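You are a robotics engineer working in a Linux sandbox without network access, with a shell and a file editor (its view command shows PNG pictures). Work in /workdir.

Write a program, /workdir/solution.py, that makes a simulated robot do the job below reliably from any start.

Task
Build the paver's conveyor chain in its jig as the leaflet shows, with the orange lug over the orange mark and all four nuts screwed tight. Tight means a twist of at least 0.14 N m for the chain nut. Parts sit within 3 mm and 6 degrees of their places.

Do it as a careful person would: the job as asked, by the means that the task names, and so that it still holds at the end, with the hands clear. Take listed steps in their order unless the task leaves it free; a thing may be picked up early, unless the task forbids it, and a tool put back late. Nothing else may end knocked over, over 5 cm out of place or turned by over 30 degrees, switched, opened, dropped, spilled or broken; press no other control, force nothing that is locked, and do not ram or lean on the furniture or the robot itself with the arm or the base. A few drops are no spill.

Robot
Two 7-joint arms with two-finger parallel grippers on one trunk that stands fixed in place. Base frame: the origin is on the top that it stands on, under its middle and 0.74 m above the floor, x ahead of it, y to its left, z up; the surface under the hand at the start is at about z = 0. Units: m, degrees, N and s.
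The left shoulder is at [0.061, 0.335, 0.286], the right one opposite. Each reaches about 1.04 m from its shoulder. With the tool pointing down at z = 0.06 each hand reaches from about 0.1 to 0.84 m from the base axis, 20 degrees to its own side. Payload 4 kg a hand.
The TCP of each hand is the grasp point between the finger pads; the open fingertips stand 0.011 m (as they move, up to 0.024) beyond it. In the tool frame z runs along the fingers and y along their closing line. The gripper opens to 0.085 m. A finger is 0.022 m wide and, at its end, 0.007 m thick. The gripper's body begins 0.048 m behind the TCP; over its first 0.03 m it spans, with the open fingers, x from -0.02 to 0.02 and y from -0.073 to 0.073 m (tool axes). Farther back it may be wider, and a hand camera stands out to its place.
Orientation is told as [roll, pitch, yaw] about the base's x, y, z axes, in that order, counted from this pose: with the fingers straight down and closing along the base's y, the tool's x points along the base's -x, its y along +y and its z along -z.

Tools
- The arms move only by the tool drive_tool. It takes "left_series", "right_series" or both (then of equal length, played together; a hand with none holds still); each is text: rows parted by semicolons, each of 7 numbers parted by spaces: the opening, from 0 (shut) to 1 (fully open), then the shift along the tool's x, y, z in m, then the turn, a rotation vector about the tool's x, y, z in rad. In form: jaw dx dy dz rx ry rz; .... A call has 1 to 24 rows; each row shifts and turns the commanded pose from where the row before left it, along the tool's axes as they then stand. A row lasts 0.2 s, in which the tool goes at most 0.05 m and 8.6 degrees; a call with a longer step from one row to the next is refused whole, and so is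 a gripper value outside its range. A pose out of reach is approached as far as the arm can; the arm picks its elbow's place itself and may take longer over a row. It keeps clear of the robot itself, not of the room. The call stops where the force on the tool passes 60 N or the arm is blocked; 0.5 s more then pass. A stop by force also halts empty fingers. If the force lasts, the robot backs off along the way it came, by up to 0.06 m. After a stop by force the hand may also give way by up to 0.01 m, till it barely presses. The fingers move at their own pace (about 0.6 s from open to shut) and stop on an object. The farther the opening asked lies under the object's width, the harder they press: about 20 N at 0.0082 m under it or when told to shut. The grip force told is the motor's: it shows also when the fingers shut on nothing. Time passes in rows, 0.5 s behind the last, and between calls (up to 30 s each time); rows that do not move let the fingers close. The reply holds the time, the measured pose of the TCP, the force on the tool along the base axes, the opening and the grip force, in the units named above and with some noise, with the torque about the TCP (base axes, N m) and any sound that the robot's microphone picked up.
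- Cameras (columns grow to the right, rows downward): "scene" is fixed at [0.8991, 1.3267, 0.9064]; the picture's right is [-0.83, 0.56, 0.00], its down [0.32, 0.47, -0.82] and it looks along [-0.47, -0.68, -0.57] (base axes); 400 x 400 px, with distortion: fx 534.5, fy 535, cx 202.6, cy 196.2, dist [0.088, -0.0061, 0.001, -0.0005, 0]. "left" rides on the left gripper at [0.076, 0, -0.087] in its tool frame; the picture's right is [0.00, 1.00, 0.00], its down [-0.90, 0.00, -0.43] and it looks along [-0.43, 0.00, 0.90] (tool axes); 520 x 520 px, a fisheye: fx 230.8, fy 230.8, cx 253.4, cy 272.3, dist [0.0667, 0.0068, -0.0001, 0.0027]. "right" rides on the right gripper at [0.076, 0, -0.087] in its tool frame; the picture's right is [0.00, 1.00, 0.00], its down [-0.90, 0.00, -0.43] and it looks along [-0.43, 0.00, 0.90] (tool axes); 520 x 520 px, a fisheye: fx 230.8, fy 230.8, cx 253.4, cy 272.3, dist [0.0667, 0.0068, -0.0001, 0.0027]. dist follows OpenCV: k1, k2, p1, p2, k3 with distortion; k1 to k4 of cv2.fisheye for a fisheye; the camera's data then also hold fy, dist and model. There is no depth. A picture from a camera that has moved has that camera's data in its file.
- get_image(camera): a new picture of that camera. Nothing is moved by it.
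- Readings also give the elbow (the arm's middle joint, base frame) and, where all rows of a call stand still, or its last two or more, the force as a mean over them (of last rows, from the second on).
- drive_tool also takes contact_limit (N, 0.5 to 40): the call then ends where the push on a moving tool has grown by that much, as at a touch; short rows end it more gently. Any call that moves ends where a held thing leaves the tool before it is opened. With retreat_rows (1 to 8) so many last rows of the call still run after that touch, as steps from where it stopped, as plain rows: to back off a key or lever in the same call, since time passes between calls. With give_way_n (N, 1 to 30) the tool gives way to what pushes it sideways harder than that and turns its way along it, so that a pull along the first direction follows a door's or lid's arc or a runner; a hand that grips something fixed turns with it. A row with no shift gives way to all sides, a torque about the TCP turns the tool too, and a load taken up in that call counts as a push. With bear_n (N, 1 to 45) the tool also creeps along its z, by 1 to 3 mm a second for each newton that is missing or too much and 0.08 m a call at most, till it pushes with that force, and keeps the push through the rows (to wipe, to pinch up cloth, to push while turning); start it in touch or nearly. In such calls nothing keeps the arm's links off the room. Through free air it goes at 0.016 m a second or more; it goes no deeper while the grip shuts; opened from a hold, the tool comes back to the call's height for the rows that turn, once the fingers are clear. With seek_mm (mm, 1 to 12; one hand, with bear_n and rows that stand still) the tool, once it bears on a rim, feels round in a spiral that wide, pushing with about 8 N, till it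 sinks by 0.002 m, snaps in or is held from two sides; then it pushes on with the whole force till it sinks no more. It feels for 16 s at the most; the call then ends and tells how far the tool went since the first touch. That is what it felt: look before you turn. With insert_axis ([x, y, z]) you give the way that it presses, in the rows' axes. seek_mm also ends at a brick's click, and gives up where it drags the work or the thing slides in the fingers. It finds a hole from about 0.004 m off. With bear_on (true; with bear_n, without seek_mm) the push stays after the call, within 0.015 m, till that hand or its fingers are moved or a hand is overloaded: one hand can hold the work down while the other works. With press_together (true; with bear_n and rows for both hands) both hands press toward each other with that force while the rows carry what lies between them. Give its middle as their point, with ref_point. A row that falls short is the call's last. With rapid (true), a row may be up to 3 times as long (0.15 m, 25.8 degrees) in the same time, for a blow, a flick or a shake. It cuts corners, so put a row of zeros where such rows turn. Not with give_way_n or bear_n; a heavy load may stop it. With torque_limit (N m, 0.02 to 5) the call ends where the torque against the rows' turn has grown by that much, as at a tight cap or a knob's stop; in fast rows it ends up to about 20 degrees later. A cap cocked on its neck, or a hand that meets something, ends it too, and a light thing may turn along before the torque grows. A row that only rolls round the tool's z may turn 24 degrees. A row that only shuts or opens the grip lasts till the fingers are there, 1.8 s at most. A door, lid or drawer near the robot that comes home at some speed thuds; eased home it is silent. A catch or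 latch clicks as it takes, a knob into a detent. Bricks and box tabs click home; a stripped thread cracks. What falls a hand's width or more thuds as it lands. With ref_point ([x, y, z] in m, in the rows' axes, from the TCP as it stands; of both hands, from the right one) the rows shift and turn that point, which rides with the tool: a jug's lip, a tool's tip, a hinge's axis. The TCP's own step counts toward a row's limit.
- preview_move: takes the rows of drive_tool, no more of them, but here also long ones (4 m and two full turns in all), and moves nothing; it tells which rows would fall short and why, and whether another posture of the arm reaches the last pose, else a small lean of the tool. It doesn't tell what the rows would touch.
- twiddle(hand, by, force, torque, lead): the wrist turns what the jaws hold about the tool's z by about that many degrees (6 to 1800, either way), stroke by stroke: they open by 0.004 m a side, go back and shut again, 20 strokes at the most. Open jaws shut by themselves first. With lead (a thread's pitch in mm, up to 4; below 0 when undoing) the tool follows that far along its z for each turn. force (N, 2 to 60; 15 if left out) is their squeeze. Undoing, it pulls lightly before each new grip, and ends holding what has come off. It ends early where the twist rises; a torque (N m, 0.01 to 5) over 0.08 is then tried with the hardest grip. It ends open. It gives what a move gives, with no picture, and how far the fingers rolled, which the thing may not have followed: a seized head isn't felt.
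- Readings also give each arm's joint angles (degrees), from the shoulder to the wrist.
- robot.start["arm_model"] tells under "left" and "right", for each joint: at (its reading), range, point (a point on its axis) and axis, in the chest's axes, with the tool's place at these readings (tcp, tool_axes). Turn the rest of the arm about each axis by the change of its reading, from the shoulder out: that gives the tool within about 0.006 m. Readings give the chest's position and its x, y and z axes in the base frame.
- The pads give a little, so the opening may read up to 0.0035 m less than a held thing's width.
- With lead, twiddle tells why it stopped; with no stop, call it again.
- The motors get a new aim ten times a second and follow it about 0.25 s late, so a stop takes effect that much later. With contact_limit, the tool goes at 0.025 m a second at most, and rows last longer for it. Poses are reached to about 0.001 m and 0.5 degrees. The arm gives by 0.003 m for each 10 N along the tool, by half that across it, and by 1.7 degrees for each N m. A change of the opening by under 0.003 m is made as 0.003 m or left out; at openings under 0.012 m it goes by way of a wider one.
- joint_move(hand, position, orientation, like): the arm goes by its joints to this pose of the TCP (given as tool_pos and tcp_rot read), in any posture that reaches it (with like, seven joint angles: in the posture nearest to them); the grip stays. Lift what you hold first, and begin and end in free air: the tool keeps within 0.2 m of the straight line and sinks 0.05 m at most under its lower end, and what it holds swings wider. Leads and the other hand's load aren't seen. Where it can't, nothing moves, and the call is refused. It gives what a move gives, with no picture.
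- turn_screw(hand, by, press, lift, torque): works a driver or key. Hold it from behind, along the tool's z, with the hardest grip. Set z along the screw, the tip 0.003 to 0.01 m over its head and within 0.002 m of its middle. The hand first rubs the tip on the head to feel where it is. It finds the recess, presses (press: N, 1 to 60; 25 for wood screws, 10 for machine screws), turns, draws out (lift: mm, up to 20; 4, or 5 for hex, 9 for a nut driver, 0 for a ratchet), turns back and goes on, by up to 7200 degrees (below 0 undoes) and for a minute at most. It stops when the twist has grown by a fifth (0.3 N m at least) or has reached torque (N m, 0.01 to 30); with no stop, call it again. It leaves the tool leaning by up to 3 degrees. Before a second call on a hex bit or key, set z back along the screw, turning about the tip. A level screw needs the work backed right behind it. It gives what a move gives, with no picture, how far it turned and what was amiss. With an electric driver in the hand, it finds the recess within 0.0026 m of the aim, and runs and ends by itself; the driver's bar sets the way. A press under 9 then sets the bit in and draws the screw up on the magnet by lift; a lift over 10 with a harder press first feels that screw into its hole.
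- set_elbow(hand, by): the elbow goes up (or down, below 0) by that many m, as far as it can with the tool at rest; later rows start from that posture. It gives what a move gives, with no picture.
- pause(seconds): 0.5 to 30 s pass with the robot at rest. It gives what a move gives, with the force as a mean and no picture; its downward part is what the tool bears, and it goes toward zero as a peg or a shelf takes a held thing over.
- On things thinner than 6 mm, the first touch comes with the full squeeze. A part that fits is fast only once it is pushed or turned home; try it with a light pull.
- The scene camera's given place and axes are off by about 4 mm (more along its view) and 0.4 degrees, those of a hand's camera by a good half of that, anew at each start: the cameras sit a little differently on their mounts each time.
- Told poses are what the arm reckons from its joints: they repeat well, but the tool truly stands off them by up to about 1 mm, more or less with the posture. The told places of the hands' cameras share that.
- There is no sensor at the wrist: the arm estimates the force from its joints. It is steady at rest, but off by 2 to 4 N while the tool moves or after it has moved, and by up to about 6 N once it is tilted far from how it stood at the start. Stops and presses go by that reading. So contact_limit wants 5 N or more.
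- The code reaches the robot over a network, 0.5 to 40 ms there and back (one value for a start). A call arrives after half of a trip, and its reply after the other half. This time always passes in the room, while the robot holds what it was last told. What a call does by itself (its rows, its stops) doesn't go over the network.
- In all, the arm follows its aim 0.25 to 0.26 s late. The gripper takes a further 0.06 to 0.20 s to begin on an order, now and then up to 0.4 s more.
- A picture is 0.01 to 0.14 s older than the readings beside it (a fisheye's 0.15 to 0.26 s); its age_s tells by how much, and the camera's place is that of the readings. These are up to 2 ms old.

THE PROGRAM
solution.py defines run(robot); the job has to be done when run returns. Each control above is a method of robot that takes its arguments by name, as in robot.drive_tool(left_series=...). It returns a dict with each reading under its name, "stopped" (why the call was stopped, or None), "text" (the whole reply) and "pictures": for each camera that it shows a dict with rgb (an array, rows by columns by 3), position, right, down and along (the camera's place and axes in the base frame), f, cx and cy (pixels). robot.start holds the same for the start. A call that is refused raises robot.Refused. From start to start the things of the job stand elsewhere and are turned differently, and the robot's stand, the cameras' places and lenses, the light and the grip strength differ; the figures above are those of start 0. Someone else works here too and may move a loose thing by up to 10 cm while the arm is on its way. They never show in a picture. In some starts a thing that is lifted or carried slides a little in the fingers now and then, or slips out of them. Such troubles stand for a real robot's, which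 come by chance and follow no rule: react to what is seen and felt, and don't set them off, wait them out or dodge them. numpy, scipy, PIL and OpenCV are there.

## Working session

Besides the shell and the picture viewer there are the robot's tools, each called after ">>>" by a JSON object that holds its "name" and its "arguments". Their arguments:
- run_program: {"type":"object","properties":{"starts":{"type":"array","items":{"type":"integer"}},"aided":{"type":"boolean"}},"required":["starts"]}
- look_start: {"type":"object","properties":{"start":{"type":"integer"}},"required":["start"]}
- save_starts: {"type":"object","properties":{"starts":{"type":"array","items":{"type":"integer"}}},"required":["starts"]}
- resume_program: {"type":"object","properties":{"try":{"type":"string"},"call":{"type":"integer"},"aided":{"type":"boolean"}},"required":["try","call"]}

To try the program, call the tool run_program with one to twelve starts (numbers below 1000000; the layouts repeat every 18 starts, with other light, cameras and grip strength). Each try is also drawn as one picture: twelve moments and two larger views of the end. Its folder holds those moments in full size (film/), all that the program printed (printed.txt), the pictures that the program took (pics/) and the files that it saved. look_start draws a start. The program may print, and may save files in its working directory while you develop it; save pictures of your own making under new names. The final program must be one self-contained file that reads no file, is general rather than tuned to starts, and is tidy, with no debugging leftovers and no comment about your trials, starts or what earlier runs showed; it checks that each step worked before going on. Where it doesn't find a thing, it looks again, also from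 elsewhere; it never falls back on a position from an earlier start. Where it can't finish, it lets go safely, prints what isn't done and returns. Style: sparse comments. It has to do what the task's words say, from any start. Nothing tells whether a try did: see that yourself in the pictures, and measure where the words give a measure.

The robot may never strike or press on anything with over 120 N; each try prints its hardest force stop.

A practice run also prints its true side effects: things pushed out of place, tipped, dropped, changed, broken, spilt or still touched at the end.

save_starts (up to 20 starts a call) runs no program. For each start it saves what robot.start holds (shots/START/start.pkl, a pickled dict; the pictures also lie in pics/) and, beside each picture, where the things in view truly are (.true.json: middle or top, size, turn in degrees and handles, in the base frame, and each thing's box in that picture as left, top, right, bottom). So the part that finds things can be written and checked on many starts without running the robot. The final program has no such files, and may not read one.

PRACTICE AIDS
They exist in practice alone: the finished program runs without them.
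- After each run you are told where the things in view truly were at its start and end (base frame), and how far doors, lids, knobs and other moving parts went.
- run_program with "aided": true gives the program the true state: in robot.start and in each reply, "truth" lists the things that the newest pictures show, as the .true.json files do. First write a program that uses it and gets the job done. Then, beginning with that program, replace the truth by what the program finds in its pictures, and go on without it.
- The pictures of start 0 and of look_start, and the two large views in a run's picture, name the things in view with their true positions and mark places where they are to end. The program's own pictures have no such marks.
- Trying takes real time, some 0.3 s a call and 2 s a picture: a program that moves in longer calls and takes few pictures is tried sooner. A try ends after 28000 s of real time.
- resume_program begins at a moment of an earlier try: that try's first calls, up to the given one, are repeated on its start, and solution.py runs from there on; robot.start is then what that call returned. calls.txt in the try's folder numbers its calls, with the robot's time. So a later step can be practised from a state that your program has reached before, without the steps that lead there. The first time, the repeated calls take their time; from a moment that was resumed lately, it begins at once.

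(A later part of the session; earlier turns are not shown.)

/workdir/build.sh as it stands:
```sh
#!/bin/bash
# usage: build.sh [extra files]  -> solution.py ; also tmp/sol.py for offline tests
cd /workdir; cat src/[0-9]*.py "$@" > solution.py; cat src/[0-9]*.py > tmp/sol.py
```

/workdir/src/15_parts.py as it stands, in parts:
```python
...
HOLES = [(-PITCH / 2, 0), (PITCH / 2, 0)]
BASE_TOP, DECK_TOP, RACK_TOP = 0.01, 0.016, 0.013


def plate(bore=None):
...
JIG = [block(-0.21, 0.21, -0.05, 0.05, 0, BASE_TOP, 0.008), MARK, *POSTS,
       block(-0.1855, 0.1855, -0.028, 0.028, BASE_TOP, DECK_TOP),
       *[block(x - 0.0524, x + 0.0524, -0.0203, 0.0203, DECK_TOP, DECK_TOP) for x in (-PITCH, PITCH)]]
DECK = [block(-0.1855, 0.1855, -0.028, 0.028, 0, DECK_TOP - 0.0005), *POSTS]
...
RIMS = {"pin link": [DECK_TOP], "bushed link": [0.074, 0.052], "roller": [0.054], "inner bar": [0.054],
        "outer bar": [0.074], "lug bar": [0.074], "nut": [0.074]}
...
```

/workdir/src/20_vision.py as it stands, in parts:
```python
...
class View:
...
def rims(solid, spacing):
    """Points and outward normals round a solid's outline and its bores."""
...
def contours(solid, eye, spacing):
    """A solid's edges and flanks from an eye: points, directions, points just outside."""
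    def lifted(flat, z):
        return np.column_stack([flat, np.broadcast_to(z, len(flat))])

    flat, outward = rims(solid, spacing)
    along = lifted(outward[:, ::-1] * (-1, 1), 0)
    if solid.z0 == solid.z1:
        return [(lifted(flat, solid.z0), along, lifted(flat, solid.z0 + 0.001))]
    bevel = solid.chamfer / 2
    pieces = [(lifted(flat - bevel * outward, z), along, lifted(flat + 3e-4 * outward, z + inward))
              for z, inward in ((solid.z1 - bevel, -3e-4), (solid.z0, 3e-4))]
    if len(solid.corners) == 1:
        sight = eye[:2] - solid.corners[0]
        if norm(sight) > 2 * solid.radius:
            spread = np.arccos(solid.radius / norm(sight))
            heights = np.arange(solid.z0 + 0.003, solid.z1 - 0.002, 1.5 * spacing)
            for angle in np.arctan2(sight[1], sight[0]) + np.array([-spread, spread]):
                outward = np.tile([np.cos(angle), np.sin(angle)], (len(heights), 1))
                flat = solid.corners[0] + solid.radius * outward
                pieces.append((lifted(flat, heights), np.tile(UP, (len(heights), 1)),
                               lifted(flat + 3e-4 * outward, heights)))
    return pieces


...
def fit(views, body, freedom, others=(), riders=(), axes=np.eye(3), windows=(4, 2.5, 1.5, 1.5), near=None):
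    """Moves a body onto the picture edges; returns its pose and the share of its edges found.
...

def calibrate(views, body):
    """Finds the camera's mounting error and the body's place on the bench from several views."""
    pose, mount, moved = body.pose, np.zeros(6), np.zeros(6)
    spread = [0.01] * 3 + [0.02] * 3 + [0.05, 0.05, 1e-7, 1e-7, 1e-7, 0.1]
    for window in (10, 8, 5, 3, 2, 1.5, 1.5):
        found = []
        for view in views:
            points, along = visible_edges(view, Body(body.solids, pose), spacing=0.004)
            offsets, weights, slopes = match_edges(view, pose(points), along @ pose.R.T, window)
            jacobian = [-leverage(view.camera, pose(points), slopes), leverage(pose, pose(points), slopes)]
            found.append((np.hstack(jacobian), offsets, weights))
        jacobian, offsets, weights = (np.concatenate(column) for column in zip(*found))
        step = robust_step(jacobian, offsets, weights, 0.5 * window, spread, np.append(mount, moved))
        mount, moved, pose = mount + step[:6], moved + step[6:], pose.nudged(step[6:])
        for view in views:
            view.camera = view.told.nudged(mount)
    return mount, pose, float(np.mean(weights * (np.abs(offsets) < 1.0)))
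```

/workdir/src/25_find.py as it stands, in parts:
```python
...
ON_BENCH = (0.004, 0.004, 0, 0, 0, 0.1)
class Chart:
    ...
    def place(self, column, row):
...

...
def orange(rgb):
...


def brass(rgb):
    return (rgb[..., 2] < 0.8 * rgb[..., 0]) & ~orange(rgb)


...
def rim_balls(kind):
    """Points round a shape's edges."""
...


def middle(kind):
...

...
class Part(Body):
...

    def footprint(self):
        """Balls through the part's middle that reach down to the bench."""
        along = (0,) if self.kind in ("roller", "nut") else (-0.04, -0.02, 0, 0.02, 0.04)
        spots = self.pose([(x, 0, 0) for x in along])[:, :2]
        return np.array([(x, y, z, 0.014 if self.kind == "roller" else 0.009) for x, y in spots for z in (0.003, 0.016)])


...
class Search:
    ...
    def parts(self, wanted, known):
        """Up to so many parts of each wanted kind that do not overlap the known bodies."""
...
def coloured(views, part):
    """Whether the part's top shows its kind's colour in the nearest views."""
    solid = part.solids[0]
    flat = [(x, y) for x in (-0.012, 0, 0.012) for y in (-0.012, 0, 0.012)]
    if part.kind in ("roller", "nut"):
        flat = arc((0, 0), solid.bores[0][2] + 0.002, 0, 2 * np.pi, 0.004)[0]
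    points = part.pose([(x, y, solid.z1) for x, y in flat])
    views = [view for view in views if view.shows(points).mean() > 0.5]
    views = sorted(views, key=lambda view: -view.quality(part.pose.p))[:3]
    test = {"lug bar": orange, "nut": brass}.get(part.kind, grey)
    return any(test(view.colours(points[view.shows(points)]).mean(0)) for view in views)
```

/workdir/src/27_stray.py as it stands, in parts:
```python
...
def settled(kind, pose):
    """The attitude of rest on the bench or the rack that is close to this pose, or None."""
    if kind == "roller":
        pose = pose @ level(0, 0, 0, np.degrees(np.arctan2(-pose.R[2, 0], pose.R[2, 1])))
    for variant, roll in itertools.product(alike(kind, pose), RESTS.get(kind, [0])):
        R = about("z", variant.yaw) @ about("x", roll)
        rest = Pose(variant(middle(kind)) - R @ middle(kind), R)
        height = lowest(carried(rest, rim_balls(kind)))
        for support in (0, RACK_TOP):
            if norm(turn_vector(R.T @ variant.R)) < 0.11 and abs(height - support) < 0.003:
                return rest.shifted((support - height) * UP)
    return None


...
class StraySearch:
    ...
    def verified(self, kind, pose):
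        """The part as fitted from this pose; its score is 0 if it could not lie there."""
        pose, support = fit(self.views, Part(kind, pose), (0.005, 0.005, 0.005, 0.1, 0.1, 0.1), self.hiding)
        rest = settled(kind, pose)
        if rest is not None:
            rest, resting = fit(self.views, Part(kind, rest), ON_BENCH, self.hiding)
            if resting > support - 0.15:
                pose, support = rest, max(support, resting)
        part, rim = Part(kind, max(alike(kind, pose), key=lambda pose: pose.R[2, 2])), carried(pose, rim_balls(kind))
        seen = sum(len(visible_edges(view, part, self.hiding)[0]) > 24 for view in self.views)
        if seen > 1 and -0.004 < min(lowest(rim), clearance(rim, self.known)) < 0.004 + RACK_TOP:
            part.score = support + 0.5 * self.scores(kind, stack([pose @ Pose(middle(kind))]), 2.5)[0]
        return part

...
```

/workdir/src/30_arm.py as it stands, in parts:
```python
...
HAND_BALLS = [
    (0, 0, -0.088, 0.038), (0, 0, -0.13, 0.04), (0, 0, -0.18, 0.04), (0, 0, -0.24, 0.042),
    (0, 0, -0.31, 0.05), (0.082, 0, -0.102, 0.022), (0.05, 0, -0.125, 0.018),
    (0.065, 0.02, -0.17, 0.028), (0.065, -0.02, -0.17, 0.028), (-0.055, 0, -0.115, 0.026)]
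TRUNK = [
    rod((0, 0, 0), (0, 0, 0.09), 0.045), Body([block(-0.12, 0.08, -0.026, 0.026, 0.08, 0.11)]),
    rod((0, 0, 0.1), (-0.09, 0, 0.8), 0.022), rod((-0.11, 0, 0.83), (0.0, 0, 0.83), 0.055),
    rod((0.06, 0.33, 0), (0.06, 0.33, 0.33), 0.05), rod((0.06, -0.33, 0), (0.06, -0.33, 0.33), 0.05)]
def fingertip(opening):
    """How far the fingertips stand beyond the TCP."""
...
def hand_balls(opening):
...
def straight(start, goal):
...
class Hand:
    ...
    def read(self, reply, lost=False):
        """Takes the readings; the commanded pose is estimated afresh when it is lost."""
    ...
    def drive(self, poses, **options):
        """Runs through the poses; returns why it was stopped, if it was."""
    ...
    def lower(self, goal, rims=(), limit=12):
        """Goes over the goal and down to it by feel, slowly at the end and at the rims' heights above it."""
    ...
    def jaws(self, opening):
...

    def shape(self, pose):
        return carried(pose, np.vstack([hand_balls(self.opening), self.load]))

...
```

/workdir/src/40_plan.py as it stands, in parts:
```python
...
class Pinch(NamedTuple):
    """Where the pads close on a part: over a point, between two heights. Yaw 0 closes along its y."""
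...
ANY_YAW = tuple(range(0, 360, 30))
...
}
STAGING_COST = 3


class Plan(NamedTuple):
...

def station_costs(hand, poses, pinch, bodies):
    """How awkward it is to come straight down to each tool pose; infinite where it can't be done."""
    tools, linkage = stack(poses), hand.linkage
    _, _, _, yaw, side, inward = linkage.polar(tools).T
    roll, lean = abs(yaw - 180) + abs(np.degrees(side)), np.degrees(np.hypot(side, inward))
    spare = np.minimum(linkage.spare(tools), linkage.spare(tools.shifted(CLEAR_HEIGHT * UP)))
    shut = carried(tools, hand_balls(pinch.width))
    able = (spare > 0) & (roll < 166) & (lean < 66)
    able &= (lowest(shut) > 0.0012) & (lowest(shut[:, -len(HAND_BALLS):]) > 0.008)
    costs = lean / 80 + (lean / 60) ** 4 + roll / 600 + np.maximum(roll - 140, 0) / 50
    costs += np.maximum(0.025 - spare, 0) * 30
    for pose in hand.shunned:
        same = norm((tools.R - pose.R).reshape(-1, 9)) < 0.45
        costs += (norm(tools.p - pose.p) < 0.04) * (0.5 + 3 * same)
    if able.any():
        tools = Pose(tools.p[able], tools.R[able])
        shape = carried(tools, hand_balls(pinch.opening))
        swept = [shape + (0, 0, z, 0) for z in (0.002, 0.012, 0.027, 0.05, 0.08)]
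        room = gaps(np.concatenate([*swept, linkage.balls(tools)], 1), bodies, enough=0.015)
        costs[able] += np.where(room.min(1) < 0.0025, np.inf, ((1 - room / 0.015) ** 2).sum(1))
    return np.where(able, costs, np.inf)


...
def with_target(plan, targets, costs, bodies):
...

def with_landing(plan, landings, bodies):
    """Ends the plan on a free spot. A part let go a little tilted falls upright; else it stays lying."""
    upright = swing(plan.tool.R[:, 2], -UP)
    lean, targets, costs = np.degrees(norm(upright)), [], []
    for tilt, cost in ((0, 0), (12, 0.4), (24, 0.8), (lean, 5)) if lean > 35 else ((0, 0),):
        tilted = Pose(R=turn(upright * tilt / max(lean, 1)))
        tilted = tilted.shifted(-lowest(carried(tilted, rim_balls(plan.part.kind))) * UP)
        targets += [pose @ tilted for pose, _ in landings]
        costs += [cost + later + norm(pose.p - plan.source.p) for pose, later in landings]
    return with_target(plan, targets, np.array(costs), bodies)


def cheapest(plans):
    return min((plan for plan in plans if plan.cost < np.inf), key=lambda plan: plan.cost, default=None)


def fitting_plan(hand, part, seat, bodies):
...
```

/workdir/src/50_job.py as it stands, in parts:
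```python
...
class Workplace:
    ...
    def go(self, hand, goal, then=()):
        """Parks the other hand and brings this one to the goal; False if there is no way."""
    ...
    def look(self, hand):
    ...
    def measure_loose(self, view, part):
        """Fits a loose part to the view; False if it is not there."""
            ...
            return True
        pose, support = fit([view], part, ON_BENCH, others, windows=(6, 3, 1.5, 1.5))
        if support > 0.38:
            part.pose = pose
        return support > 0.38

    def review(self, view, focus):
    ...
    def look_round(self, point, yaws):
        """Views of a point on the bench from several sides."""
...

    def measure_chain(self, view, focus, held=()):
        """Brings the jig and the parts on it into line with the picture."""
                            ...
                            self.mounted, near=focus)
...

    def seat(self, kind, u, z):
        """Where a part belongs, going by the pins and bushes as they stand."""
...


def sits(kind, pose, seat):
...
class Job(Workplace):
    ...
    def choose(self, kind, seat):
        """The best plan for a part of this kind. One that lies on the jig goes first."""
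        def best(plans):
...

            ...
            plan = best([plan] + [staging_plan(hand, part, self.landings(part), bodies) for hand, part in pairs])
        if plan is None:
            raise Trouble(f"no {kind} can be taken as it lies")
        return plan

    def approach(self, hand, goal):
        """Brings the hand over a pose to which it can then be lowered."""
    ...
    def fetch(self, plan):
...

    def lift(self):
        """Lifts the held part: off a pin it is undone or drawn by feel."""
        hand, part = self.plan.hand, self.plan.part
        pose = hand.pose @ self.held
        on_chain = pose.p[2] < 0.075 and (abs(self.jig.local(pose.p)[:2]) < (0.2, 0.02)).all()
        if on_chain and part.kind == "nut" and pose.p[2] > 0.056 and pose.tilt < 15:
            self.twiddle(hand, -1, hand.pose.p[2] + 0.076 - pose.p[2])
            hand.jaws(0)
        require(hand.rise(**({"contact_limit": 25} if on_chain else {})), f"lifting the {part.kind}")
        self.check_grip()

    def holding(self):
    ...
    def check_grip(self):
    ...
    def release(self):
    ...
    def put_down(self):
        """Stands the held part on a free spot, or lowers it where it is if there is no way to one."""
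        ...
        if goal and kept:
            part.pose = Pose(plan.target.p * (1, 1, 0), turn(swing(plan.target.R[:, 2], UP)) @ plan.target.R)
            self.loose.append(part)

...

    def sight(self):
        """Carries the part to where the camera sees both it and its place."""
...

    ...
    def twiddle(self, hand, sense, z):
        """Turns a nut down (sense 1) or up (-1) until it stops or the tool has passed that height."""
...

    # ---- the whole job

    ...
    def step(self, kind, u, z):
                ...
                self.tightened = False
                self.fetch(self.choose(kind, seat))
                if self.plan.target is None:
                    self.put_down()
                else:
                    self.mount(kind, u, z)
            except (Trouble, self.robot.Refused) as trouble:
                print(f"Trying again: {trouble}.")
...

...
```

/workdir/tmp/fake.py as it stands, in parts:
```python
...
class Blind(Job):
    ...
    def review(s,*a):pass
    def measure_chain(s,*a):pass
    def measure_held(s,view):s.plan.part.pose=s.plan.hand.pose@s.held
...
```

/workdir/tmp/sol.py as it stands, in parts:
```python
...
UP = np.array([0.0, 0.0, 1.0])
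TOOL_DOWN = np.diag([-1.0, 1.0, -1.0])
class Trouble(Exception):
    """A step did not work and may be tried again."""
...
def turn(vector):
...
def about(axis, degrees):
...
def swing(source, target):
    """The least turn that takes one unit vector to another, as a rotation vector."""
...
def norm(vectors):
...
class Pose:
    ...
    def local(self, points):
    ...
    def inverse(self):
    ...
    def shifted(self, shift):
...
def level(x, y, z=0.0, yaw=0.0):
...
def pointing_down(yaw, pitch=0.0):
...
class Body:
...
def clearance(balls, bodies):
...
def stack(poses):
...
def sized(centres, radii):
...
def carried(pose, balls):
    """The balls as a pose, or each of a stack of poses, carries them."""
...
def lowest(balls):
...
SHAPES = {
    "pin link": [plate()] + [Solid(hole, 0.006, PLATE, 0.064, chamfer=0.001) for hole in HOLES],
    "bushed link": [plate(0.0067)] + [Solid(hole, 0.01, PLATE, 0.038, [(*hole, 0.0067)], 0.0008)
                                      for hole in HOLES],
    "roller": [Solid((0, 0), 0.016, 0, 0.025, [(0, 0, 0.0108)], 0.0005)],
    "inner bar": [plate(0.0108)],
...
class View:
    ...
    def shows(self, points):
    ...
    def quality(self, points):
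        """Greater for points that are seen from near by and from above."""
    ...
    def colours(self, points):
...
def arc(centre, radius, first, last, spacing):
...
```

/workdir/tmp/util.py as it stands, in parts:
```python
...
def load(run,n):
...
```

>>> {"name": "resume_program", "arguments": {"try": "014_start38", "call": 117}}

```text
start 38: the program ran to its end; ended at 395 s after 92 calls; force stops 0; side effects: none; picture: runs/015_start38/film.png
truly, at the start (base frame, m): pin link middle [0.357, 0.557, 0.032], turned -127.0 degrees; pin link middle [0.338, 0.364, 0.032], turned 14.0 degrees; bushed link middle [0.234, 0.432, 0.019], turned 57.0 degrees; inner side bar middle [0.231, 0.288, 0.016], turned -45.0 degrees; bushed link middle [0.606, 0.498, 0.019], turned 136.0 degrees; inner side bar middle [0.185, 0.241, 0.016], turned -45.0 degrees; bushed link middle [0.466, 0.179, 0.019], turned 43.0 degrees; inner side bar middle [0.131, 0.187, 0.016], turned -44.0 degrees; chain roller middle [0.11, 0.027, 0.013], turned -119.0 degrees; chain roller middle [0.327, 0.045, 0.013], turned -11.0 degrees; chain roller middle [0.19, -0.033, 0.013], turned -124.0 degrees; chain roller middle [0.397, 0.127, 0.013], turned 41.0 degrees; chain roller middle [0.076, -0.089, 0.013], turned -55.0 degrees; chain roller middle [0.365, -0.077, 0.013], turned 138.0 degrees; outer side bar middle [0.091, 0.148, 0.016], turned -45.0 degrees; slat lug bar middle [0.037, 0.093, 0.016], turned -45.0 degrees
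truly, at the end (base frame, m): pin link middle [0.36, 0.243, 0.048], turned -131.0 degrees; pin link middle [0.305, 0.17, 0.042], turned 45.0 degrees; bushed link middle [0.234, 0.432, 0.019], turned 57.0 degrees; inner side bar middle [0.231, 0.288, 0.016], turned -45.0 degrees; bushed link middle [0.366, 0.13, 0.021], turned -124.0 degrees; inner side bar middle [0.185, 0.241, 0.016], turned -45.0 degrees; bushed link middle [0.466, 0.179, 0.019], turned 43.0 degrees; inner side bar middle [0.131, 0.187, 0.016], turned -44.0 degrees; chain roller middle [0.11, 0.027, 0.013], turned -119.0 degrees; chain roller middle [0.327, 0.045, 0.013], turned -11.0 degrees; chain roller middle [0.19, -0.033, 0.013], turned -124.0 degrees; chain roller middle [0.398, 0.124, 0.013], turned 41.0 degrees; chain roller middle [0.076, -0.089, 0.013], turned -55.0 degrees; chain roller middle [0.365, -0.077, 0.013], turned 138.0 degrees; outer side bar middle [0.091, 0.148, 0.016], turned -45.0 degrees; slat lug bar middle [0.037, 0.093, 0.016], turned -45.0 degrees
ut (2.5, 0) touch [ 1.95 -0.66  5.2 ] after [ -5.45  -0.46 -48.9 ] F [-0.1  0.6  3.6] w 0.0191 t 18.7 ('stopped in row 2 (left hand): it sank and bears again, or is held from two sides; the commanded pose is now the measured one', ["left joints allow a turn about the tool's z of: [250.0, -230.0]", 'the left tool went since the first touch: [-0.0078, 0.0002, -0.0021]', 'stopped in row 2 (left hand): it sank and bears again, or is held from two sides; the commanded pose is now the measured one'])
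nut (0, 3) touch [0.52 2.92 5.52] after [ -5.88  -0.58 -49.58] F [0.7 0.9 2.6] w 0.0191 t 17.0 ('stopped in row 2 (left hand): it sank and bears again, or is held from two sides; the commanded pose is now the measured one', ["left joints allow a turn about the tool's z of: [250.0, -240.0]", 'the left tool went since the first touch: [-0.0069, -0.0032, -0.0025]', 'stopped in row 2 (left hand): it sank and bears again, or is held from two sides; the commanded pose is now the measured one'])
nut (-3, 2) touch [-2.89  1.48  6.57] after [ -5.99  -0.82 -49.53] F [ 1.  -1.1  0.1] w 0.0191 t 15.1 ('stopped in row 2 (left hand): it sank and bears again, or is held from two sides; the commanded pose is now the measured one', ["left joints allow a turn about the tool's z of: [250.0, -240.0]", 'the left tool went since the first touch: [-0.0034, -0.0026, -0.0024]', 'stopped in row 2 (left hand): it sank and bears again, or is held from two sides; the commanded pose is now the measured one'])
nut (5, -3) touch [ 4.71 -2.87  5.56] after [  5.11  -2.87 -47.14] F [-0.7  2.9  9.7] w 0.0191 t 20.3 (None, ["left joints allow a turn about the tool's z of: [250.0, -230.0]", 'the left tool went since the first touch: [0.0001, 0.0003, 0.0]'])
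bushed link (2.5, 0) touch [ 2.37  0.42 64.4 ] after [ 2.27 -0.68 62.9 ] F [0.3 1.  6.9] w 0.036 t 16.9 (None, ["left joints allow a turn about the tool's z of: [320.0, -190.0]", 'the left tool went since the first touch: [-0.0005, -0.0012, -0.0014]'])
bushed link (0, 2.5) touch [ 0.17  2.52 63.82] after [-0.53  1.92 63.12] F [ 1.9 -0.9  5.2] w 0.036 t 17.1 (None, ["left joints allow a turn about the tool's z of: [320.0, -190.0]", 'the left tool went since the first touch: [-0.0011, -0.0004, -0.0006]'])
bushed link (-3, 2) touch [-3.23  2.39 63.85] after [-1.03  2.29 62.85] F [3.  1.6 4.9] w 0.036 t 17.0 (None, ["left joints allow a turn about the tool's z of: [320.0, -180.0]", 'the left tool went since the first touch: [0.0017, -0.0002, -0.0008]'])
```

```bash
cd /workdir && cut -c1-200 runs/015_start38/printed.txt | head -4; grep -v "     fit" runs/015_start38/dbg.txt | cut -c1-200 | head -40
```

```text
nut (0, 0) touch [-0.24  0.24  9.86] after [-1.04 -1.26  8.76] F [0.6 0.9 8.4] w 0.0187 t 16.9 (None, ["left joints allow a turn about the tool's z of: [250.0, -240.0]", 'the left tool went since the 
nut (1.7, 0) touch [ 1.3  -0.44 11.99] after [ 2.2  -4.14  8.39] F [ 4.2 11.4  5.9] w 0.0191 t 17.1 (None, ["left joints allow a turn about the tool's z of: [250.0, -230.0]", 'the left tool went since
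nut (2.5, 0) touch [ 1.95 -0.66  5.2 ] after [ -5.45  -0.46 -48.9 ] F [-0.1  0.6  3.6] w 0.0191 t 18.7 ('stopped in row 2 (left hand): it sank and bears again, or is held from two sides; the commanded
nut (0, 3) touch [0.52 2.92 5.52] after [ -5.88  -0.58 -49.58] F [0.7 0.9 2.6] w 0.0191 t 17.0 ('stopped in row 2 (left hand): it sank and bears again, or is held from two sides; the commanded pose is
   0.0  plan left [377.84 652.99  -0.  ] tilt 0 cost 0.4 pitch 0 pinch 0 
 140.3   look 1 left [378.6 653.6 113.9] w 32.8 call 121
 144.9     drive 6 z 26.3 miss [0.15 0.39 0.28] [-0.12 -0.16 -0.1 ] F [ 0.4 -0.2  0.6] w 32.8 
 145.8     jaws 0 w 18.7 32.8 F [ 0.3 -0.1  0.7]
 147.1     drive 3 z 116.6 miss [ 0.04 -0.25  0.37] [-0.13 -0.01 -0.09] F [-1.2 -1.6  1.1] w 18.7 
 150.6   look 2 left [374.4 254.4 115.5] w 18.7 call 128
 151.6     drive 2 z 116.4 miss [ 0.46  0.44 -0.73] [ 0.3  0.1 -0. ] F [-0.3 -0.9 -0.3] w 18.7 
 154.0     drive 8 z 92.7 miss [-0.24  0.24  3.86] [0.3 0.  0. ] F [-0.2 -1.1  1.7] w 18.7 STOP stopped in row 8 (left hand): the force on the tool changed by as much as was asked; the commanded pose 
 172.3     drive 2 z 116.8 miss [-3.   -1.   -3.08] [0.  0.5 0. ] F [-0.2 -0.3  0.7] w 18.7 
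 173.3     drive 2 z 116.6 miss [-1.64 -0.66 -2.  ] [-0.1   0.4  -0.15] F [ 0.7 -0.3 -0.1] w 18.7 
 174.0   look 3 left [375.1 253.2 115. ] w 18.7 call 136
 175.1     drive 2 z 115.7 miss [-0.5  -0.54 -1.  ] [-0.09  0.3  -0.1 ] F [-0.2 -1.8 -0.6] w 18.7 
 177.1     drive 8 z 92.8 miss [-0.4  -0.44  5.99] [-0.09  0.2  -0.1 ] F [-0.6 -0.2  1.9] w 18.7 STOP stopped in row 6 (left hand): the force on the tool changed by as much as was asked; the commanded
 195.6     drive 2 z 116.8 miss [-4.5  -4.9  -4.27] [-0.7   0.4  -0.51] F [ 0.4 -2.1 -4.2] w 19.1 STOP it fell short
 197.0   look 4 left [378.1 253.9 118.2] w 19.1 call 144
 198.1     drive 2 z 117.4 miss [ 0.05  0.04 -0.6 ] [-0.    0.39 -0.  ] F [ 1.1 -1.2  0.8] w 19.1 
 200.6     drive 8 z 92.7 miss [-0.55 -0.66 -0.8 ] [ 0.1   0.29 -0.  ] F [ 0.9 -1.   2.8] w 19.1 
 223.0     drive 3 z 116.7 miss [-0.1   0.   -0.08] [0. 0. 0.] F [ 0.6  0.5 -1.3] w 19.1 
 224.0     drive 2 z 116.6 miss [-0.26  0.17 -0.2 ] [-0.09 -0.01  0.03] F [ 0.5  0.6 -0.7] w 19.1 
 224.7   look 5 left [377.2 255.7 116.1] w 19.1 call 152
 225.8     drive 2 z 116.4 miss [ 0.52  0.82 -0.63] [-0.08  0.29  0.  ] F [1.1 0.8 1.4] w 19.1 
 228.2     drive 8 z 93.0 miss [ 0.52 -0.08 -0.48] [-0.08  0.19  0.  ] F [ 1.3 -0.7 -0.2] w 19.1 
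 248.9     drive 3 z 116.8 miss [-0.2   0.1  -0.05] [ 0.1 -0.1  0. ] F [ 1.3 -0.5  0. ] w 19.1 
 249.9     drive 2 z 116.6 miss [ 0.18 -0.12 -0.3 ] [ 0.11  0.19 -0.01] F [ 0.6 -0.4  0. ] w 19.1 
 250.6   look 6 left [378.4 254.7 116.3] w 19.1 call 160
 251.7     drive 2 z 116.5 miss [-0.39  0.68 -0.45] [ 0.01 -0.11  0.  ] F [ 1.5 -0.1  0.2] w 19.1 
 254.2     drive 8 z 92.8 miss [ 0.11 -0.52  0.57] [ 0.   -0.21  0.  ] F [1.  0.2 1.7] w 19.1 
 273.0     drive 3 z 116.6 miss [0.2  0.1  0.55] [0. 0. 0.] F [ 1.4 -0.1 -2. ] w 19.1 
 274.0     drive 2 z 116.6 miss [ 0.33  0.64 -0.  ] [ 0.   -0.31 -0.32] F [ 1.5 -1.1  0. ] w 19.1 
 274.7   look 7 left [377.6 255.4 116.1] w 19.1 call 168
 275.8     drive 2 z 116.5 miss [ 0.21 -0.17 -0.08] [-0.1  -0.11 -0.  ] F [-1.1 -0.3  0.1] w 19.1 
 278.2     drive 8 z 92.9 miss [-0.29  0.13 -0.44] [-0.   -0.21  0.  ] F [-0.5 -0.7  2.2] w 19.1 
 302.1     drive 3 z 116.6 miss [-0.8  -1.4  -2.53] [0. 0. 0.] F [-0.5 -1.  -0.1] w 19.1 
 311.0     drive 6 z 26.1 miss [ 1.05 -1.27 -1.31] [-0.35  0.02 -0.19] F [ 0.3 -1.5  2.2] w 18.7 
 312.1     jaws 0.033 w 33.1 0.0 F [ 0.3 -0.9  1.5]
 313.2     drive 3 z 113.4 miss [ 0.39 -0.15 -1.03] [-0.21 -0.07 -0.14] F [0.6 0.4 0.6] w 33.1 
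 313.2  PUT DOWN nut [463.79 597.91   0.  ]
 313.2  plan left [607.41 499.02   0.  ] tilt 0 cost 0.8 pitch 0 pinch 0 
 316.4   look 8 left [608.2 499.1 109.5] w 50.0 call 181
 321.0     drive 6 z 24.5 miss [ 0.59  0.21 -0.5 ] [-0.14 -0.   -0.01] F [1.3 0.6 1.4] w 50.0 
```

View /workdir/runs/015_start38/film.png

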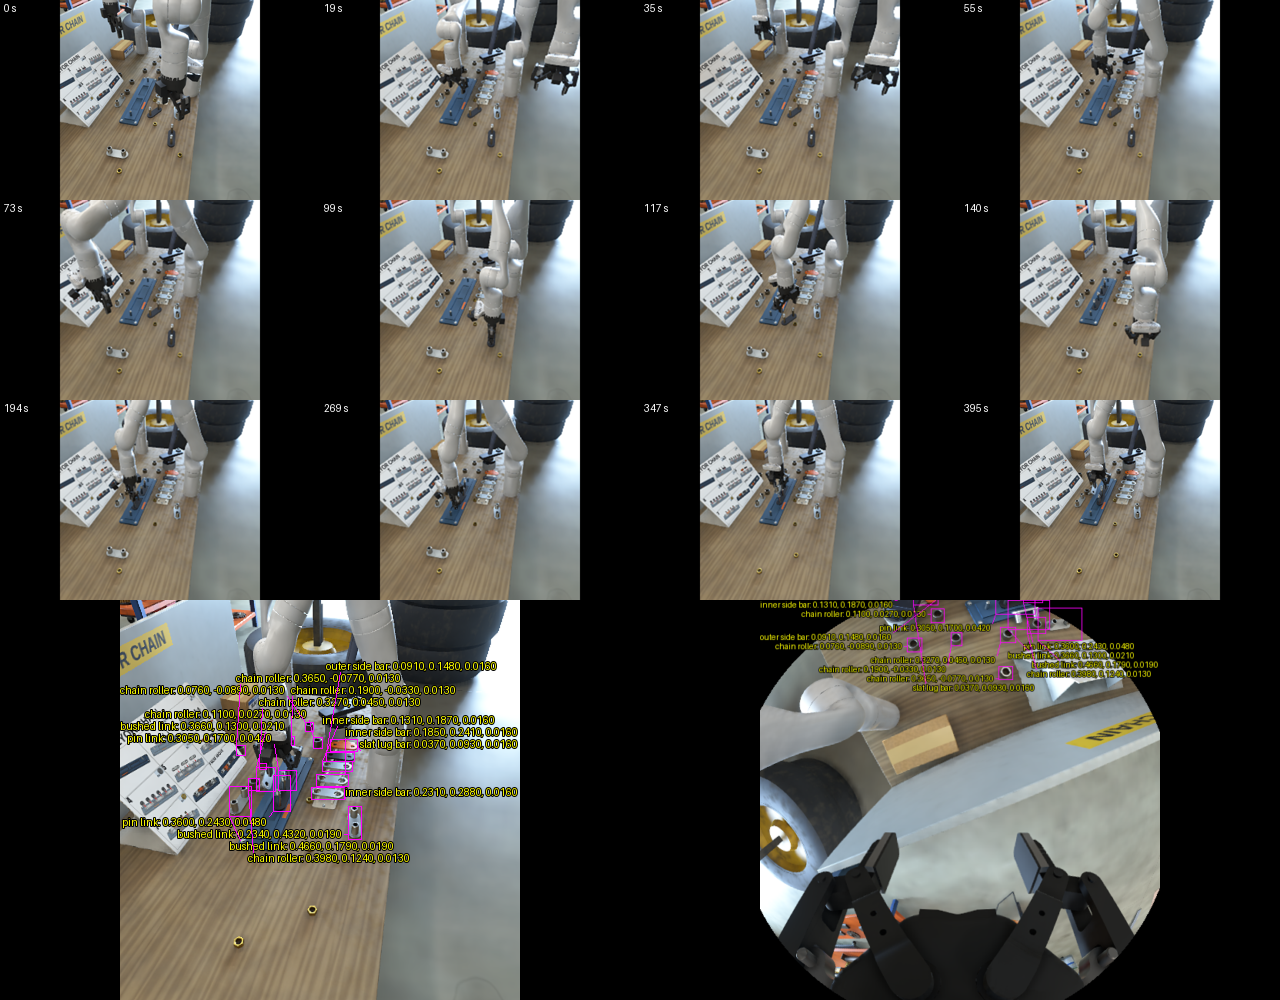

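```bash
cd /workdir && ./build.sh && cat > tmp/col.py <<'E'
from util import *
import glob,os
def core(kind):
    s=SHAPES[kind][0]
    flat=arc((0,0),s.bores[0][2]+.002,0,2*np.pi,.004)[0] if kind in('roller','nut') else [(x,y) for x in(-.012,0,.012) for y in(-.012,0,.012)]
    return np.array([(x,y,s.z1*.75) for x,y in flat])
R={}
for d in sorted(glob.glob('/workdir/runs/014_*')):
    run=d.split('/')[-1];S=pickle.load(open(d+'/states.pkl','rb'))[0]
    V=[];n=1
    while True:
        v=load(run,n)
        if v.d['call']>S['call']:break
        V.append(v);n+=1
    for k,p,Rm in S['loose']:
        pts=Pose(p,Rm)(core(k));vs=sorted([v for v in V if v.shows(pts).mean()>.5],key=lambda v:-v.quality(p))[:3]
        for v in vs:
            c=v.colours(pts[v.shows(pts)]).mean(0);R.setdefault(k,[]).append([(c[1]-c[2])/c.sum(),(c[0]-c[1])/c.sum(),c.mean()])
    for v in V:
        c=np.median(v.rgb[v.open>0],0);R.setdefault('median',[]).append([(c[1]-c[2])/c.sum(),(c[0]-c[1])/c.sum(),c.mean()])
        pts=Pose(*S['jig'])([(u,w,0) for u in np.arange(-.3,.3,.02) for w in(-.07,.07)]);pts=pts[v.shows(pts)]
        if len(pts)>10:c=np.median(v.colours(pts),0);R.setdefault('bench',[]).append([(c[1]-c[2])/c.sum(),(c[0]-c[1])/c.sum(),c.mean()])
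np.set_printoptions(precision=3)
for k,a in R.items():print(k,len(a),*[np.percentile(np.array(a)[:,i],[0,5,50,95,100]) for i in range(3)])
E
cd tmp && python col.py
```

```text
lug bar 27 [0.098 0.1   0.138 0.152 0.154] [0.214 0.225 0.255 0.286 0.295] [0.942 0.946 0.994 1.103 1.108]
bushed link 79 [-0.027 -0.017  0.004  0.024  0.035] [-0.035 -0.026 -0.003  0.011  0.025] [0.779 0.944 1.295 2.189 2.415]
pin link 53 [-0.065 -0.044 -0.02  -0.001  0.005] [-0.036 -0.026 -0.011 -0.     0.003] [0.402 0.44  0.595 0.829 1.229]
inner bar 81 [-0.05  -0.028 -0.004  0.019  0.021] [-0.044 -0.033 -0.011  0.008  0.018] [1.108 1.184 1.615 1.857 2.044]
outer bar 27 [-0.064 -0.059 -0.045 -0.019 -0.017] [-0.038 -0.036 -0.023 -0.003 -0.001] [0.477 0.483 0.56  0.642 0.651]
roller 162 [-0.033 -0.021 -0.     0.024  0.048] [-0.03  -0.023 -0.007  0.018  0.037] [0.494 0.607 0.986 1.659 2.084]
nut 107 [0.089 0.114 0.148 0.184 0.22 ] [0.018 0.025 0.045 0.069 0.101] [0.586 0.688 1.058 1.578 1.871]
median 162 [-0.026  0.003  0.032  0.07   0.082] [0.003 0.01  0.027 0.053 0.064] [0.985 0.995 1.011 1.03  1.045]
bench 162 [0.033 0.048 0.07  0.089 0.097] [0.014 0.023 0.043 0.069 0.085] [0.765 0.825 0.974 1.09  1.16 ]
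```

```bash
cd /workdir && python - <<'P'
import re
def sub(f,a,b,n=1):
    s=open(f).read();assert s.count(a)==n,(f,a,s.count(a));open(f,'w').write(s.replace(a,b))
# ---- vision
f='src/20_vision.py'
sub(f,'''    bevel = solid.chamfer / 2
    pieces = [(lifted(flat - bevel * outward, z), along, lifted(flat + 3e-4 * outward, z + inward))
              for z, inward in ((solid.z1 - bevel, -3e-4), (solid.z0, 3e-4))]
''','''    bevel = solid.chamfer
    insets = (0, bevel) if bevel > 0.0007 else (bevel / 2,)
    levels = [(inset, solid.z1 - bevel + inset, -3e-4) for inset in insets] + [(0, solid.z0, 3e-4)]
    pieces = [(lifted(flat - inset * outward, z), along, lifted(flat + 3e-4 * outward, z + inward))
              for inset, z, inward in levels]
''')
sub(f,'''def calibrate(views, body):''','''def best_fit(views, body, freedom, others, reach, windows=(2.5, 1.5, 1.5), spins=(0,)):
    """The best of the fits that begin at the body's pose and on a ring round it."""
    shifts = [np.zeros(3)] + [reach * about("z", angle)[:, 0] for angle in range(0, 360, 60)]
    starts = [Pose(body.pose.p + shift, about("z", spin) @ body.pose.R) for shift in shifts for spin in spins]
    return max((fit(views, Body(body.solids, start), freedom, others, windows=windows) for start in starts),
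               key=lambda found: found[1])


def calibrate(views, body):''')
f='src/25_find.py'
sub(f,'''    return (rgb[..., 2] < 0.8 * rgb[..., 0]) & ~orange(rgb)''','''    return (rgb[..., 1] - rgb[..., 2] > 0.1 * rgb.sum(-1)) & ~orange(rgb)''')
sub(f,'''    """Whether the part's top shows its kind's colour in the nearest views."""''','''    """Whether the part shows its kind's colour in one of the nearest views."""''')
sub(f,'''(x, y, solid.z1) for x, y in flat''','''(x, y, 0.75 * solid.z1) for x, y in flat''')
f='src/27_stray.py'
sub(f,"< 0.11 and abs(height - support) < 0.003","< 0.35 and abs(height - support) < 0.004")
sub(f,'''        if seen > 1 and -0.004 < min(lowest(rim), clearance(rim, self.known)) < 0.004 + RACK_TOP:''',
'''        borne = -0.004 < min(lowest(rim), clearance(rim, self.known)) < 0.004 + RACK_TOP
        if seen > 1 and borne and coloured(self.views, part):''')
f='src/15_parts.py'
sub(f,'''BASE_TOP, DECK_TOP, RACK_TOP = 0.01, 0.016, 0.013
''','''BASE_TOP, DECK_TOP, RACK_TOP = 0.01, 0.016, 0.013
THREAD_LENGTH, LEAD = 0.0104, 0.00175
''')
# ---- plan
f='src/40_plan.py'
s=open(f).read();a=s.index('def with_landing');b=s.index('def cheapest')
s=s[:a]+'''def with_landing(plan, landings, bodies):
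    """Ends the plan on a free spot. A part let go a little tilted falls upright; else it stays lying."""
    upright = swing(plan.tool.R[:, 2], -UP)
    lean, targets, costs = np.degrees(norm(upright)), [], []
    shape = carried(plan.tool, hand_balls(plan.pinch.width))
    for tilt in sorted({min(tilt, lean) for tilt in (0, 12, 24, 180)}):
        tilted = Pose(R=turn(upright * tilt / max(lean, 1)))
        foot = lowest(carried(tilted, rim_balls(plan.part.kind)))
        fall = max(foot - headroom(carried(tilted, shape)) + 0.0002, 0)
        cost = 250 * fall + (5 if tilt > 24 else tilt / 30 + (0 < tilt and lean < 35))
        targets += [pose @ tilted.shifted((fall - foot) * UP) for pose, _ in landings]
        costs += [cost + later + norm(pose.p - plan.source.p) for pose, later in landings]
    return with_target(plan, targets, np.array(costs), bodies)


'''+s[b:]
s+='''

def dragging_plan(hand, part, bodies):
    """The best way to draw the part into the open, with the shut fingertips pressing on its top."""
    others, rim = [body for body in bodies if body is not part], carried(part.pose, rim_balls(part.kind))
    shifts = np.array([about("z", part.pose.yaw + 90 + yaw) @ (DRAG, 0, 0) for yaw in ANY_YAW])
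    moved = np.multiply.outer(shifts, (0.2, 0.5, 1)).swapaxes(1, 2) + 0.001 * UP
    room = clearance(sized(rim[:, :3] + moved[:, :, None], 0), others)
    crowding = np.where(room < 0.0005, 0.02 - 10 * room, 0.02 - np.minimum(room, 0.02)).sum(1) * 50
    plans = []
    for yaw, pitch in itertools.product(ANY_YAW, (-20, 0, 20)):
        R = pointing_down(part.pose.yaw + yaw, pitch)
        top = part.pose(middle(part.kind)) - fingertip(0) * R[:, 2]
        tools = [Pose(top + z * UP, R) for z in np.arange(-0.03, 0.05, 0.001)]
        touching = clearance(carried(stack(tools), hand_balls(0)), [part]) < 0.003
        tool = tools[min(np.flatnonzero(touching).max(initial=0) + 1, len(tools) - 1)]
        costs = station_costs(hand, [tool.shifted(shift) for shift in (0 * UP, *shifts)], FINGERTIPS, others)
        costs = costs[0] + costs[1:] + crowding
        plans.append(Plan(costs.min(), hand, part, FINGERTIPS, tool, Pose(), Pose(shifts[costs.argmin()])))
    return cheapest(plans)
'''
s=s.replace('''STAGING_COST = 3
''','''FINGERTIPS = Pinch((0, 0), (), 0, 0, 0)
STAGING_COST = 3
DRAG = 0.04
''')
s=s.replace('''    shut = carried(tools, hand_balls(pinch.width))
    able = (spare > 0) & (roll < 166) & (lean < 66)
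    able &= (lowest(shut) > 0.0012) & (lowest(shut[:, -len(HAND_BALLS):]) > 0.008)
''','''    able = (spare > 0) & (roll < 166) & (lean < 66) & (headroom(carried(tools, hand_balls(pinch.width))) > 0)
''')
s=s.replace('''def station_costs(''','''def headroom(shape):
    """How much lower a hand of this shape may go over the bench."""
    return np.minimum(lowest(shape) - 0.0012, lowest(shape[..., -len(HAND_BALLS):, :]) - 0.008)


def station_costs(''')
open(f,'w').write(s)
# ---- job
f='src/50_job.py'
sub(f,'''        pose, support = fit([view], part, ON_BENCH, others, windows=(6, 3, 1.5, 1.5))
        if support > 0.38:''','''        pose, support = fit([view], part, ON_BENCH, others, windows=(6, 3, 1.5, 1.5))
        if support < 0.6 or norm(pose.p - part.pose.p) > 0.001:
            again = best_fit([view], part, ON_BENCH, others, 0.003, spins=part.spins())
            pose, support = again if again[1] > support else (pose, support)
        if support > 0.38:''')
sub('src/25_find.py','''    def footprint(self):''','''    def spins(self):
        """Turns from which to begin fitting, for a part that gives its turn away poorly."""
        return (0, 20, 40) if self.kind == "nut" and self.pose.tilt < 15 else (0,)

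    def footprint(self):''')
s=open(f).read();a=s.index('    def measure_chain(');b=s.index('    def seat(self')
s=s[:a]+'''    def jig_in(self, view, focus, held=()):
        pose, support = fit([view], Body(JIG, self.jig), (0.003, 0.003, 0.002, 0, 0, 0.005), [*held, *self.loose],
                            self.mounted, near=focus)
        if support < 0.3:
            raise Trouble("the jig is not seen well")
        return pose

    def nearby(self, focus, held=()):
        """The fitted parts round a point, each with the bodies that may hide it."""
        return [(part, [Body(DECK, self.jig), *held, *[other for other in self.mounted if other is not part]])
                for part in self.mounted if norm((part.pose.p - focus)[:2]) < 0.1]

    def track_chain(self, view, focus, held=()):
        """Brings the jig and the parts on it into line with the picture."""
        pose = self.jig_in(view, focus, held)
        shift, self.jig = pose @ self.jig.inverse(), pose
        for part in self.mounted:
            part.pose = shift @ part.pose
        for part, others in self.nearby(focus, held):
            spin = 0 if part.kind == "roller" else 0.003
            found, support = fit([view], part, (2e-4, 2e-4, 0, 0, 0, spin), others, windows=(2.5, 1.5, 1.5))
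            if support > 0.3:
                part.pose = found

    def inspect(self, focus, new=()):
        """Measures the chain round a point afresh from several sides, and returns the views."""
        views = self.look_round(focus, (70, 180, 290))
        for view in views:
            view.camera = self.jig @ self.jig_in(view, focus, new).inverse() @ view.camera
        for part, others in self.nearby(focus, new):
            found, support = best_fit(views, part, part.play(), others, 0.0015)
            if support > 0.3:
                part.pose = found
        return views

'''+s[b:]
a=s.index('    def sight(self)');b=s.index('    # ---- the whole job')
s=s[:a]+'''    def sight(self, attempt):
        """Carries the part to where the camera sees both it and its place."""
        hand, goal = self.plan.hand, self.plan.target @ self.held.inverse()
        hover = hand.hover(goal)
        for (ahead, aside), side in itertools.product(((0.045, 0.03), (0.02, 0.04), (0, 0.05), (0, 0)), (1, -1)):
            offset = hover.heading @ (ahead, aside * side * (-1) ** attempt, 0)
            if self.go(hand, hover.shifted(offset), then=[hover, goal]):
                return self.look(hand)
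        hand.shunned.append(goal)
        raise Trouble("there is no way to the jig")

    def measure_held(self, view):
        """Finds the part in the fingers: as it was taken, unless it has clearly slid or swung."""
        self.check_grip()
        part, axes = self.plan.part, view.tool.heading
        nut, spin = part.kind == "nut", {"roller": 0, "pin link": 0.1, "nut": 0.1}.get(part.kind, 0.02)
        freedom = (0.003, 0.001, 0, 0, 0, spin) if nut else (0.003, 0.001, 0.0005, 0.005, 0.02, spin)
        part.pose, support = fit([view], Part(part.kind, view.tool @ self.held), freedom,
                                 axes=axes, windows=(8, 4, 2, 1.5, 1.5))
        least = support + 0.1
        pivot = view.tool @ Pose((fingertip(self.plan.pinch.width) - 0.004) * UP)
        for x, z, pitch in itertools.product((-0.005, 0.005), (0, 0.005), () if nut else (-20, -7, 7, 20)):
            start = pivot @ Pose((x, 0, z), about("y", pitch)) @ pivot.inverse() @ view.tool @ self.held
            pose, found = fit([view], Part(part.kind, start), (0.01, 0.001, 0.005, 0.005, 0.3, spin),
                              axes=axes, windows=(12, 8, 4, 2, 1.5, 1.5))
            if found > least:
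                part.pose, support, least = pose, found, found
        if support < 0.3:
            raise Trouble(f"the {part.kind} is not seen in the fingers")
        self.held = view.tool.inverse() @ part.pose
        self.plan.hand.load = carried(self.held, rim_balls(part.kind)[::2])

    def mount(self, kind, u, z):
        plan, hand, part = self.plan, self.plan.hand, self.plan.part
        for attempt in range(2):
            view = self.sight(attempt)
            self.measure_held(view)
            self.track_chain(view, plan.target.p, [part])
            seat = self.seat(kind, u, z)
            spin = part.pose.yaw - seat.yaw
            seat = seat @ level(0, 0, 0, spin if kind in ("roller", "nut") else 180 * round(spin / 180))
            goal = seat @ self.held.inverse()
            slanted = kind == "nut" and goal.tilt < 175
            if slanted or station_costs(hand, [goal], plan.pinch, TRUNK + self.room())[0] == np.inf:
                raise Trouble(f"the {kind} can't be fitted as it is held")
            if self.screw(hand, goal) if kind == "nut" else self.slide(hand, goal, np.array(RIMS[kind]) - z):
                self.release()
                return self.confirm(hand, Part(kind, seat), u, z)
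            self.check_grip()
            self.lift(threaded=False)
        hand.shunned.append(goal)
        self.put_down()
        self.inspect(seat.p)
        raise Trouble(f"the {kind} does not go on")

    def slide(self, hand, goal, rims):
        """Lowers the part over its pins or into its pocket; False if it meets their rims."""
        if hand.lower(goal, rims) and self.holding():
            if hand.pose.p[2] - goal.p[2] > rims[-1] - 0.0035:
                return False
            if hand.pose.p[2] - goal.p[2] > 0.002:
                hand.drive(straight(hand.aim, Pose(hand.aim.p * (1, 1, 0) + goal.p * UP, hand.aim.R)),
                           contact_limit=15, give_way_n=3)
        return True

    def screw(self, hand, goal):
        """Starts the nut on its thread and runs it down; False if it misses the pin."""
        hand.lower(goal.shifted(0.006 * UP), [0.008, 0.004], limit=6)
        if not (-0.003 < hand.pose.p[2] - goal.p[2] - THREAD_LENGTH < 0.001 and self.holding()):
            return False
        axis, left = hand.pose(self.held.p)[:2], THREAD_LENGTH
        for _ in range(6):
            turns, why = hand.twiddle(1, 0.25)
            left -= LEAD * turns
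            if why:
                self.tightened = "twist" in why and left < 0.001
                break
            height = np.clip(hand.pose.p[2] - goal.p[2], 0.001, max(left, 0) + 0.002)
            hand.drive(straight(hand.aim, Pose((*axis, goal.p[2] + height), hand.pose.heading @ TOOL_DOWN)))
        return True

    def confirm(self, hand, part, u, z):
        """Looks at the part that was let go, and from all sides at a link or where there is doubt."""
        view = self.look(hand)
        self.track_chain(view, part.pose.p, [part])
        if "link" in part.kind or not self.seated([view], part, u, z):
            if not self.seated(self.inspect(part.pose.p, [part]), part, u, z):
                raise Trouble(f"the {part.kind} is not seen in its place")
        self.loose.append(part)

    def seated(self, views, part, u, z):
        seat, others = self.seat(part.kind, u, z), [Body(DECK, self.jig), *self.mounted]
        part.pose = level(*seat.p, part.pose.yaw)
        part.pose, support = best_fit(views, part, part.play(), others, 0.0015, spins=part.spins())
        free, better = fit(views, part, part.play() + (0, 0, 0.004, 0.05, 0.05, 0), others,
                           windows=(6, 4, 2.5, 1.5, 1.5))
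        return support > 0.4 and sits(part.kind, free if better > support + 0.1 else part.pose, seat)

'''+s[b:]
open(f,'w').write(s)
sub('src/25_find.py','''    def spins(self):''','''    def play(self):
        """How far the part may lie off its seat, as shifts and turns."""
        return np.array([0.002, 0.002, 0, 0, 0, {"roller": 0, "nut": 0.2}.get(self.kind, 0.03)])

    def spins(self):''')
sub(f,'''    def lift(self):
        """Lifts the held part: off a pin it is undone or drawn by feel."""
        hand, part = self.plan.hand, self.plan.part
        pose = hand.pose @ self.held
        on_chain = pose.p[2] < 0.075 and (abs(self.jig.local(pose.p)[:2]) < (0.2, 0.02)).all()
        if on_chain and part.kind == "nut" and pose.p[2] > 0.056 and pose.tilt < 15:
            self.twiddle(hand, -1, hand.pose.p[2] + 0.076 - pose.p[2])
            hand.jaws(0)
''','''    def lift(self, threaded=True):
        """Lifts the held part: off a pin it is undone or drawn by feel."""
        hand, part = self.plan.hand, self.plan.part
        pose = hand.pose @ self.held
        on_chain = pose.p[2] < 0.075 and (abs(self.jig.local(pose.p)[:2]) < (0.2, 0.02)).all()
        if threaded and on_chain and part.kind == "nut" and pose.p[2] > 0.056 and pose.tilt < 15:
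            for _ in range(5):
                if hand.twiddle(-1, 0.5)[1] or hand.pose(self.held.p)[2] > 0.076:
                    break
            hand.jaws(0)
''')
sub('src/30_arm.py','''    def shape(self, pose):''','''    def twiddle(self, sense, torque):
        """Turns a nut down (sense 1) or up (-1); returns how many turns it made and why it stopped."""
        reply = self.robot.twiddle(hand=self.name, by=1800 * sense, torque=torque, lead=1000 * LEAD * sense)
        self.read(reply, lost=True)
        self.opening = self.width
        return abs(reply["fingers rolled"]) / 360, reply["stopped"]

    def shape(self, pose):''')
sub(f,'''        """The best plan for a part of this kind. One that lies on the jig goes first."""''','''        """The best plan for a part of this kind. One that lies on the jig goes first."""''')
sub(f,'''        if plan is None:
            raise Trouble(f"no {kind} can be taken as it lies")
        return plan
''','''        plan = plan or best(dragging_plan(hand, part, bodies) for hand, part in pairs)
        if plan is None:
            self.last_seen = parts[0].pose.p
            self.loose.remove(parts[0])
            raise Trouble(f"no {kind} can be taken as it seems to lie")
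        return plan
''')
sub(f,'''    def lift(self, threaded=True):''','''    def drag(self, plan):
        hand, part = plan.hand, plan.part
        hand.opening, self.last_seen = 0, part.pose.p + plan.target.p
        if not self.approach(hand, plan.tool):
            raise Trouble(f"there is no way to the {part.kind}")
        self.loose.remove(part)
        hand.shunned.append(plan.tool)
        if hand.lower(plan.tool.shifted(-0.008 * UP), [0.008, 0.004], limit=6):
            hand.drive([hand.aim.shifted(k / 8 * plan.target.p) for k in range(9)], bear_n=9)

    def lift(self, threaded=True):''')
sub(f,'''                self.fetch(self.choose(kind, seat))
                if self.plan.target is None:
                    self.put_down()
                else:
                    self.mount(kind, u, z)
''','''                plan = self.choose(kind, seat)
                if plan.pinch is FINGERTIPS:
                    self.drag(plan)
                elif plan.target is None:
                    self.fetch(plan)
                    self.put_down()
                else:
                    self.fetch(plan)
                    self.mount(kind, u, z)
''')
sub(f,'''            part.pose = Pose(plan.target.p * (1, 1, 0), turn(swing(plan.target.R[:, 2], UP)) @ plan.target.R)
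            self.loose.append(part)''','''            part.pose = Pose(plan.target.p * (1, 1, 0), turn(swing(plan.target.R[:, 2], UP)) @ plan.target.R)
            self.loose += [part] * (plan.target.tilt < 30)''')
P
sed -i 's/def measure_chain(s,\*a):pass/def track_chain(s,*a):pass/; s/r\[.stopped.\]=.twist.;return r/r["stopped"]="twist";r["fingers rolled"]=2146;return r/' tmp/fake.py
./build.sh; grep -n "def with_target" -A4 src/40_plan.py; python -c "
import sys;sys.path.insert(0,'tmp');import sol"
```

```text
98:def with_target(plan, targets, costs, bodies):
99-    costs = costs + station_costs(plan.hand, [target @ plan.tool for target in targets], plan.pinch, bodies)
100-    return plan._replace(cost=plan.cost + costs.min(), target=targets[costs.argmin()])
101-
102-
```

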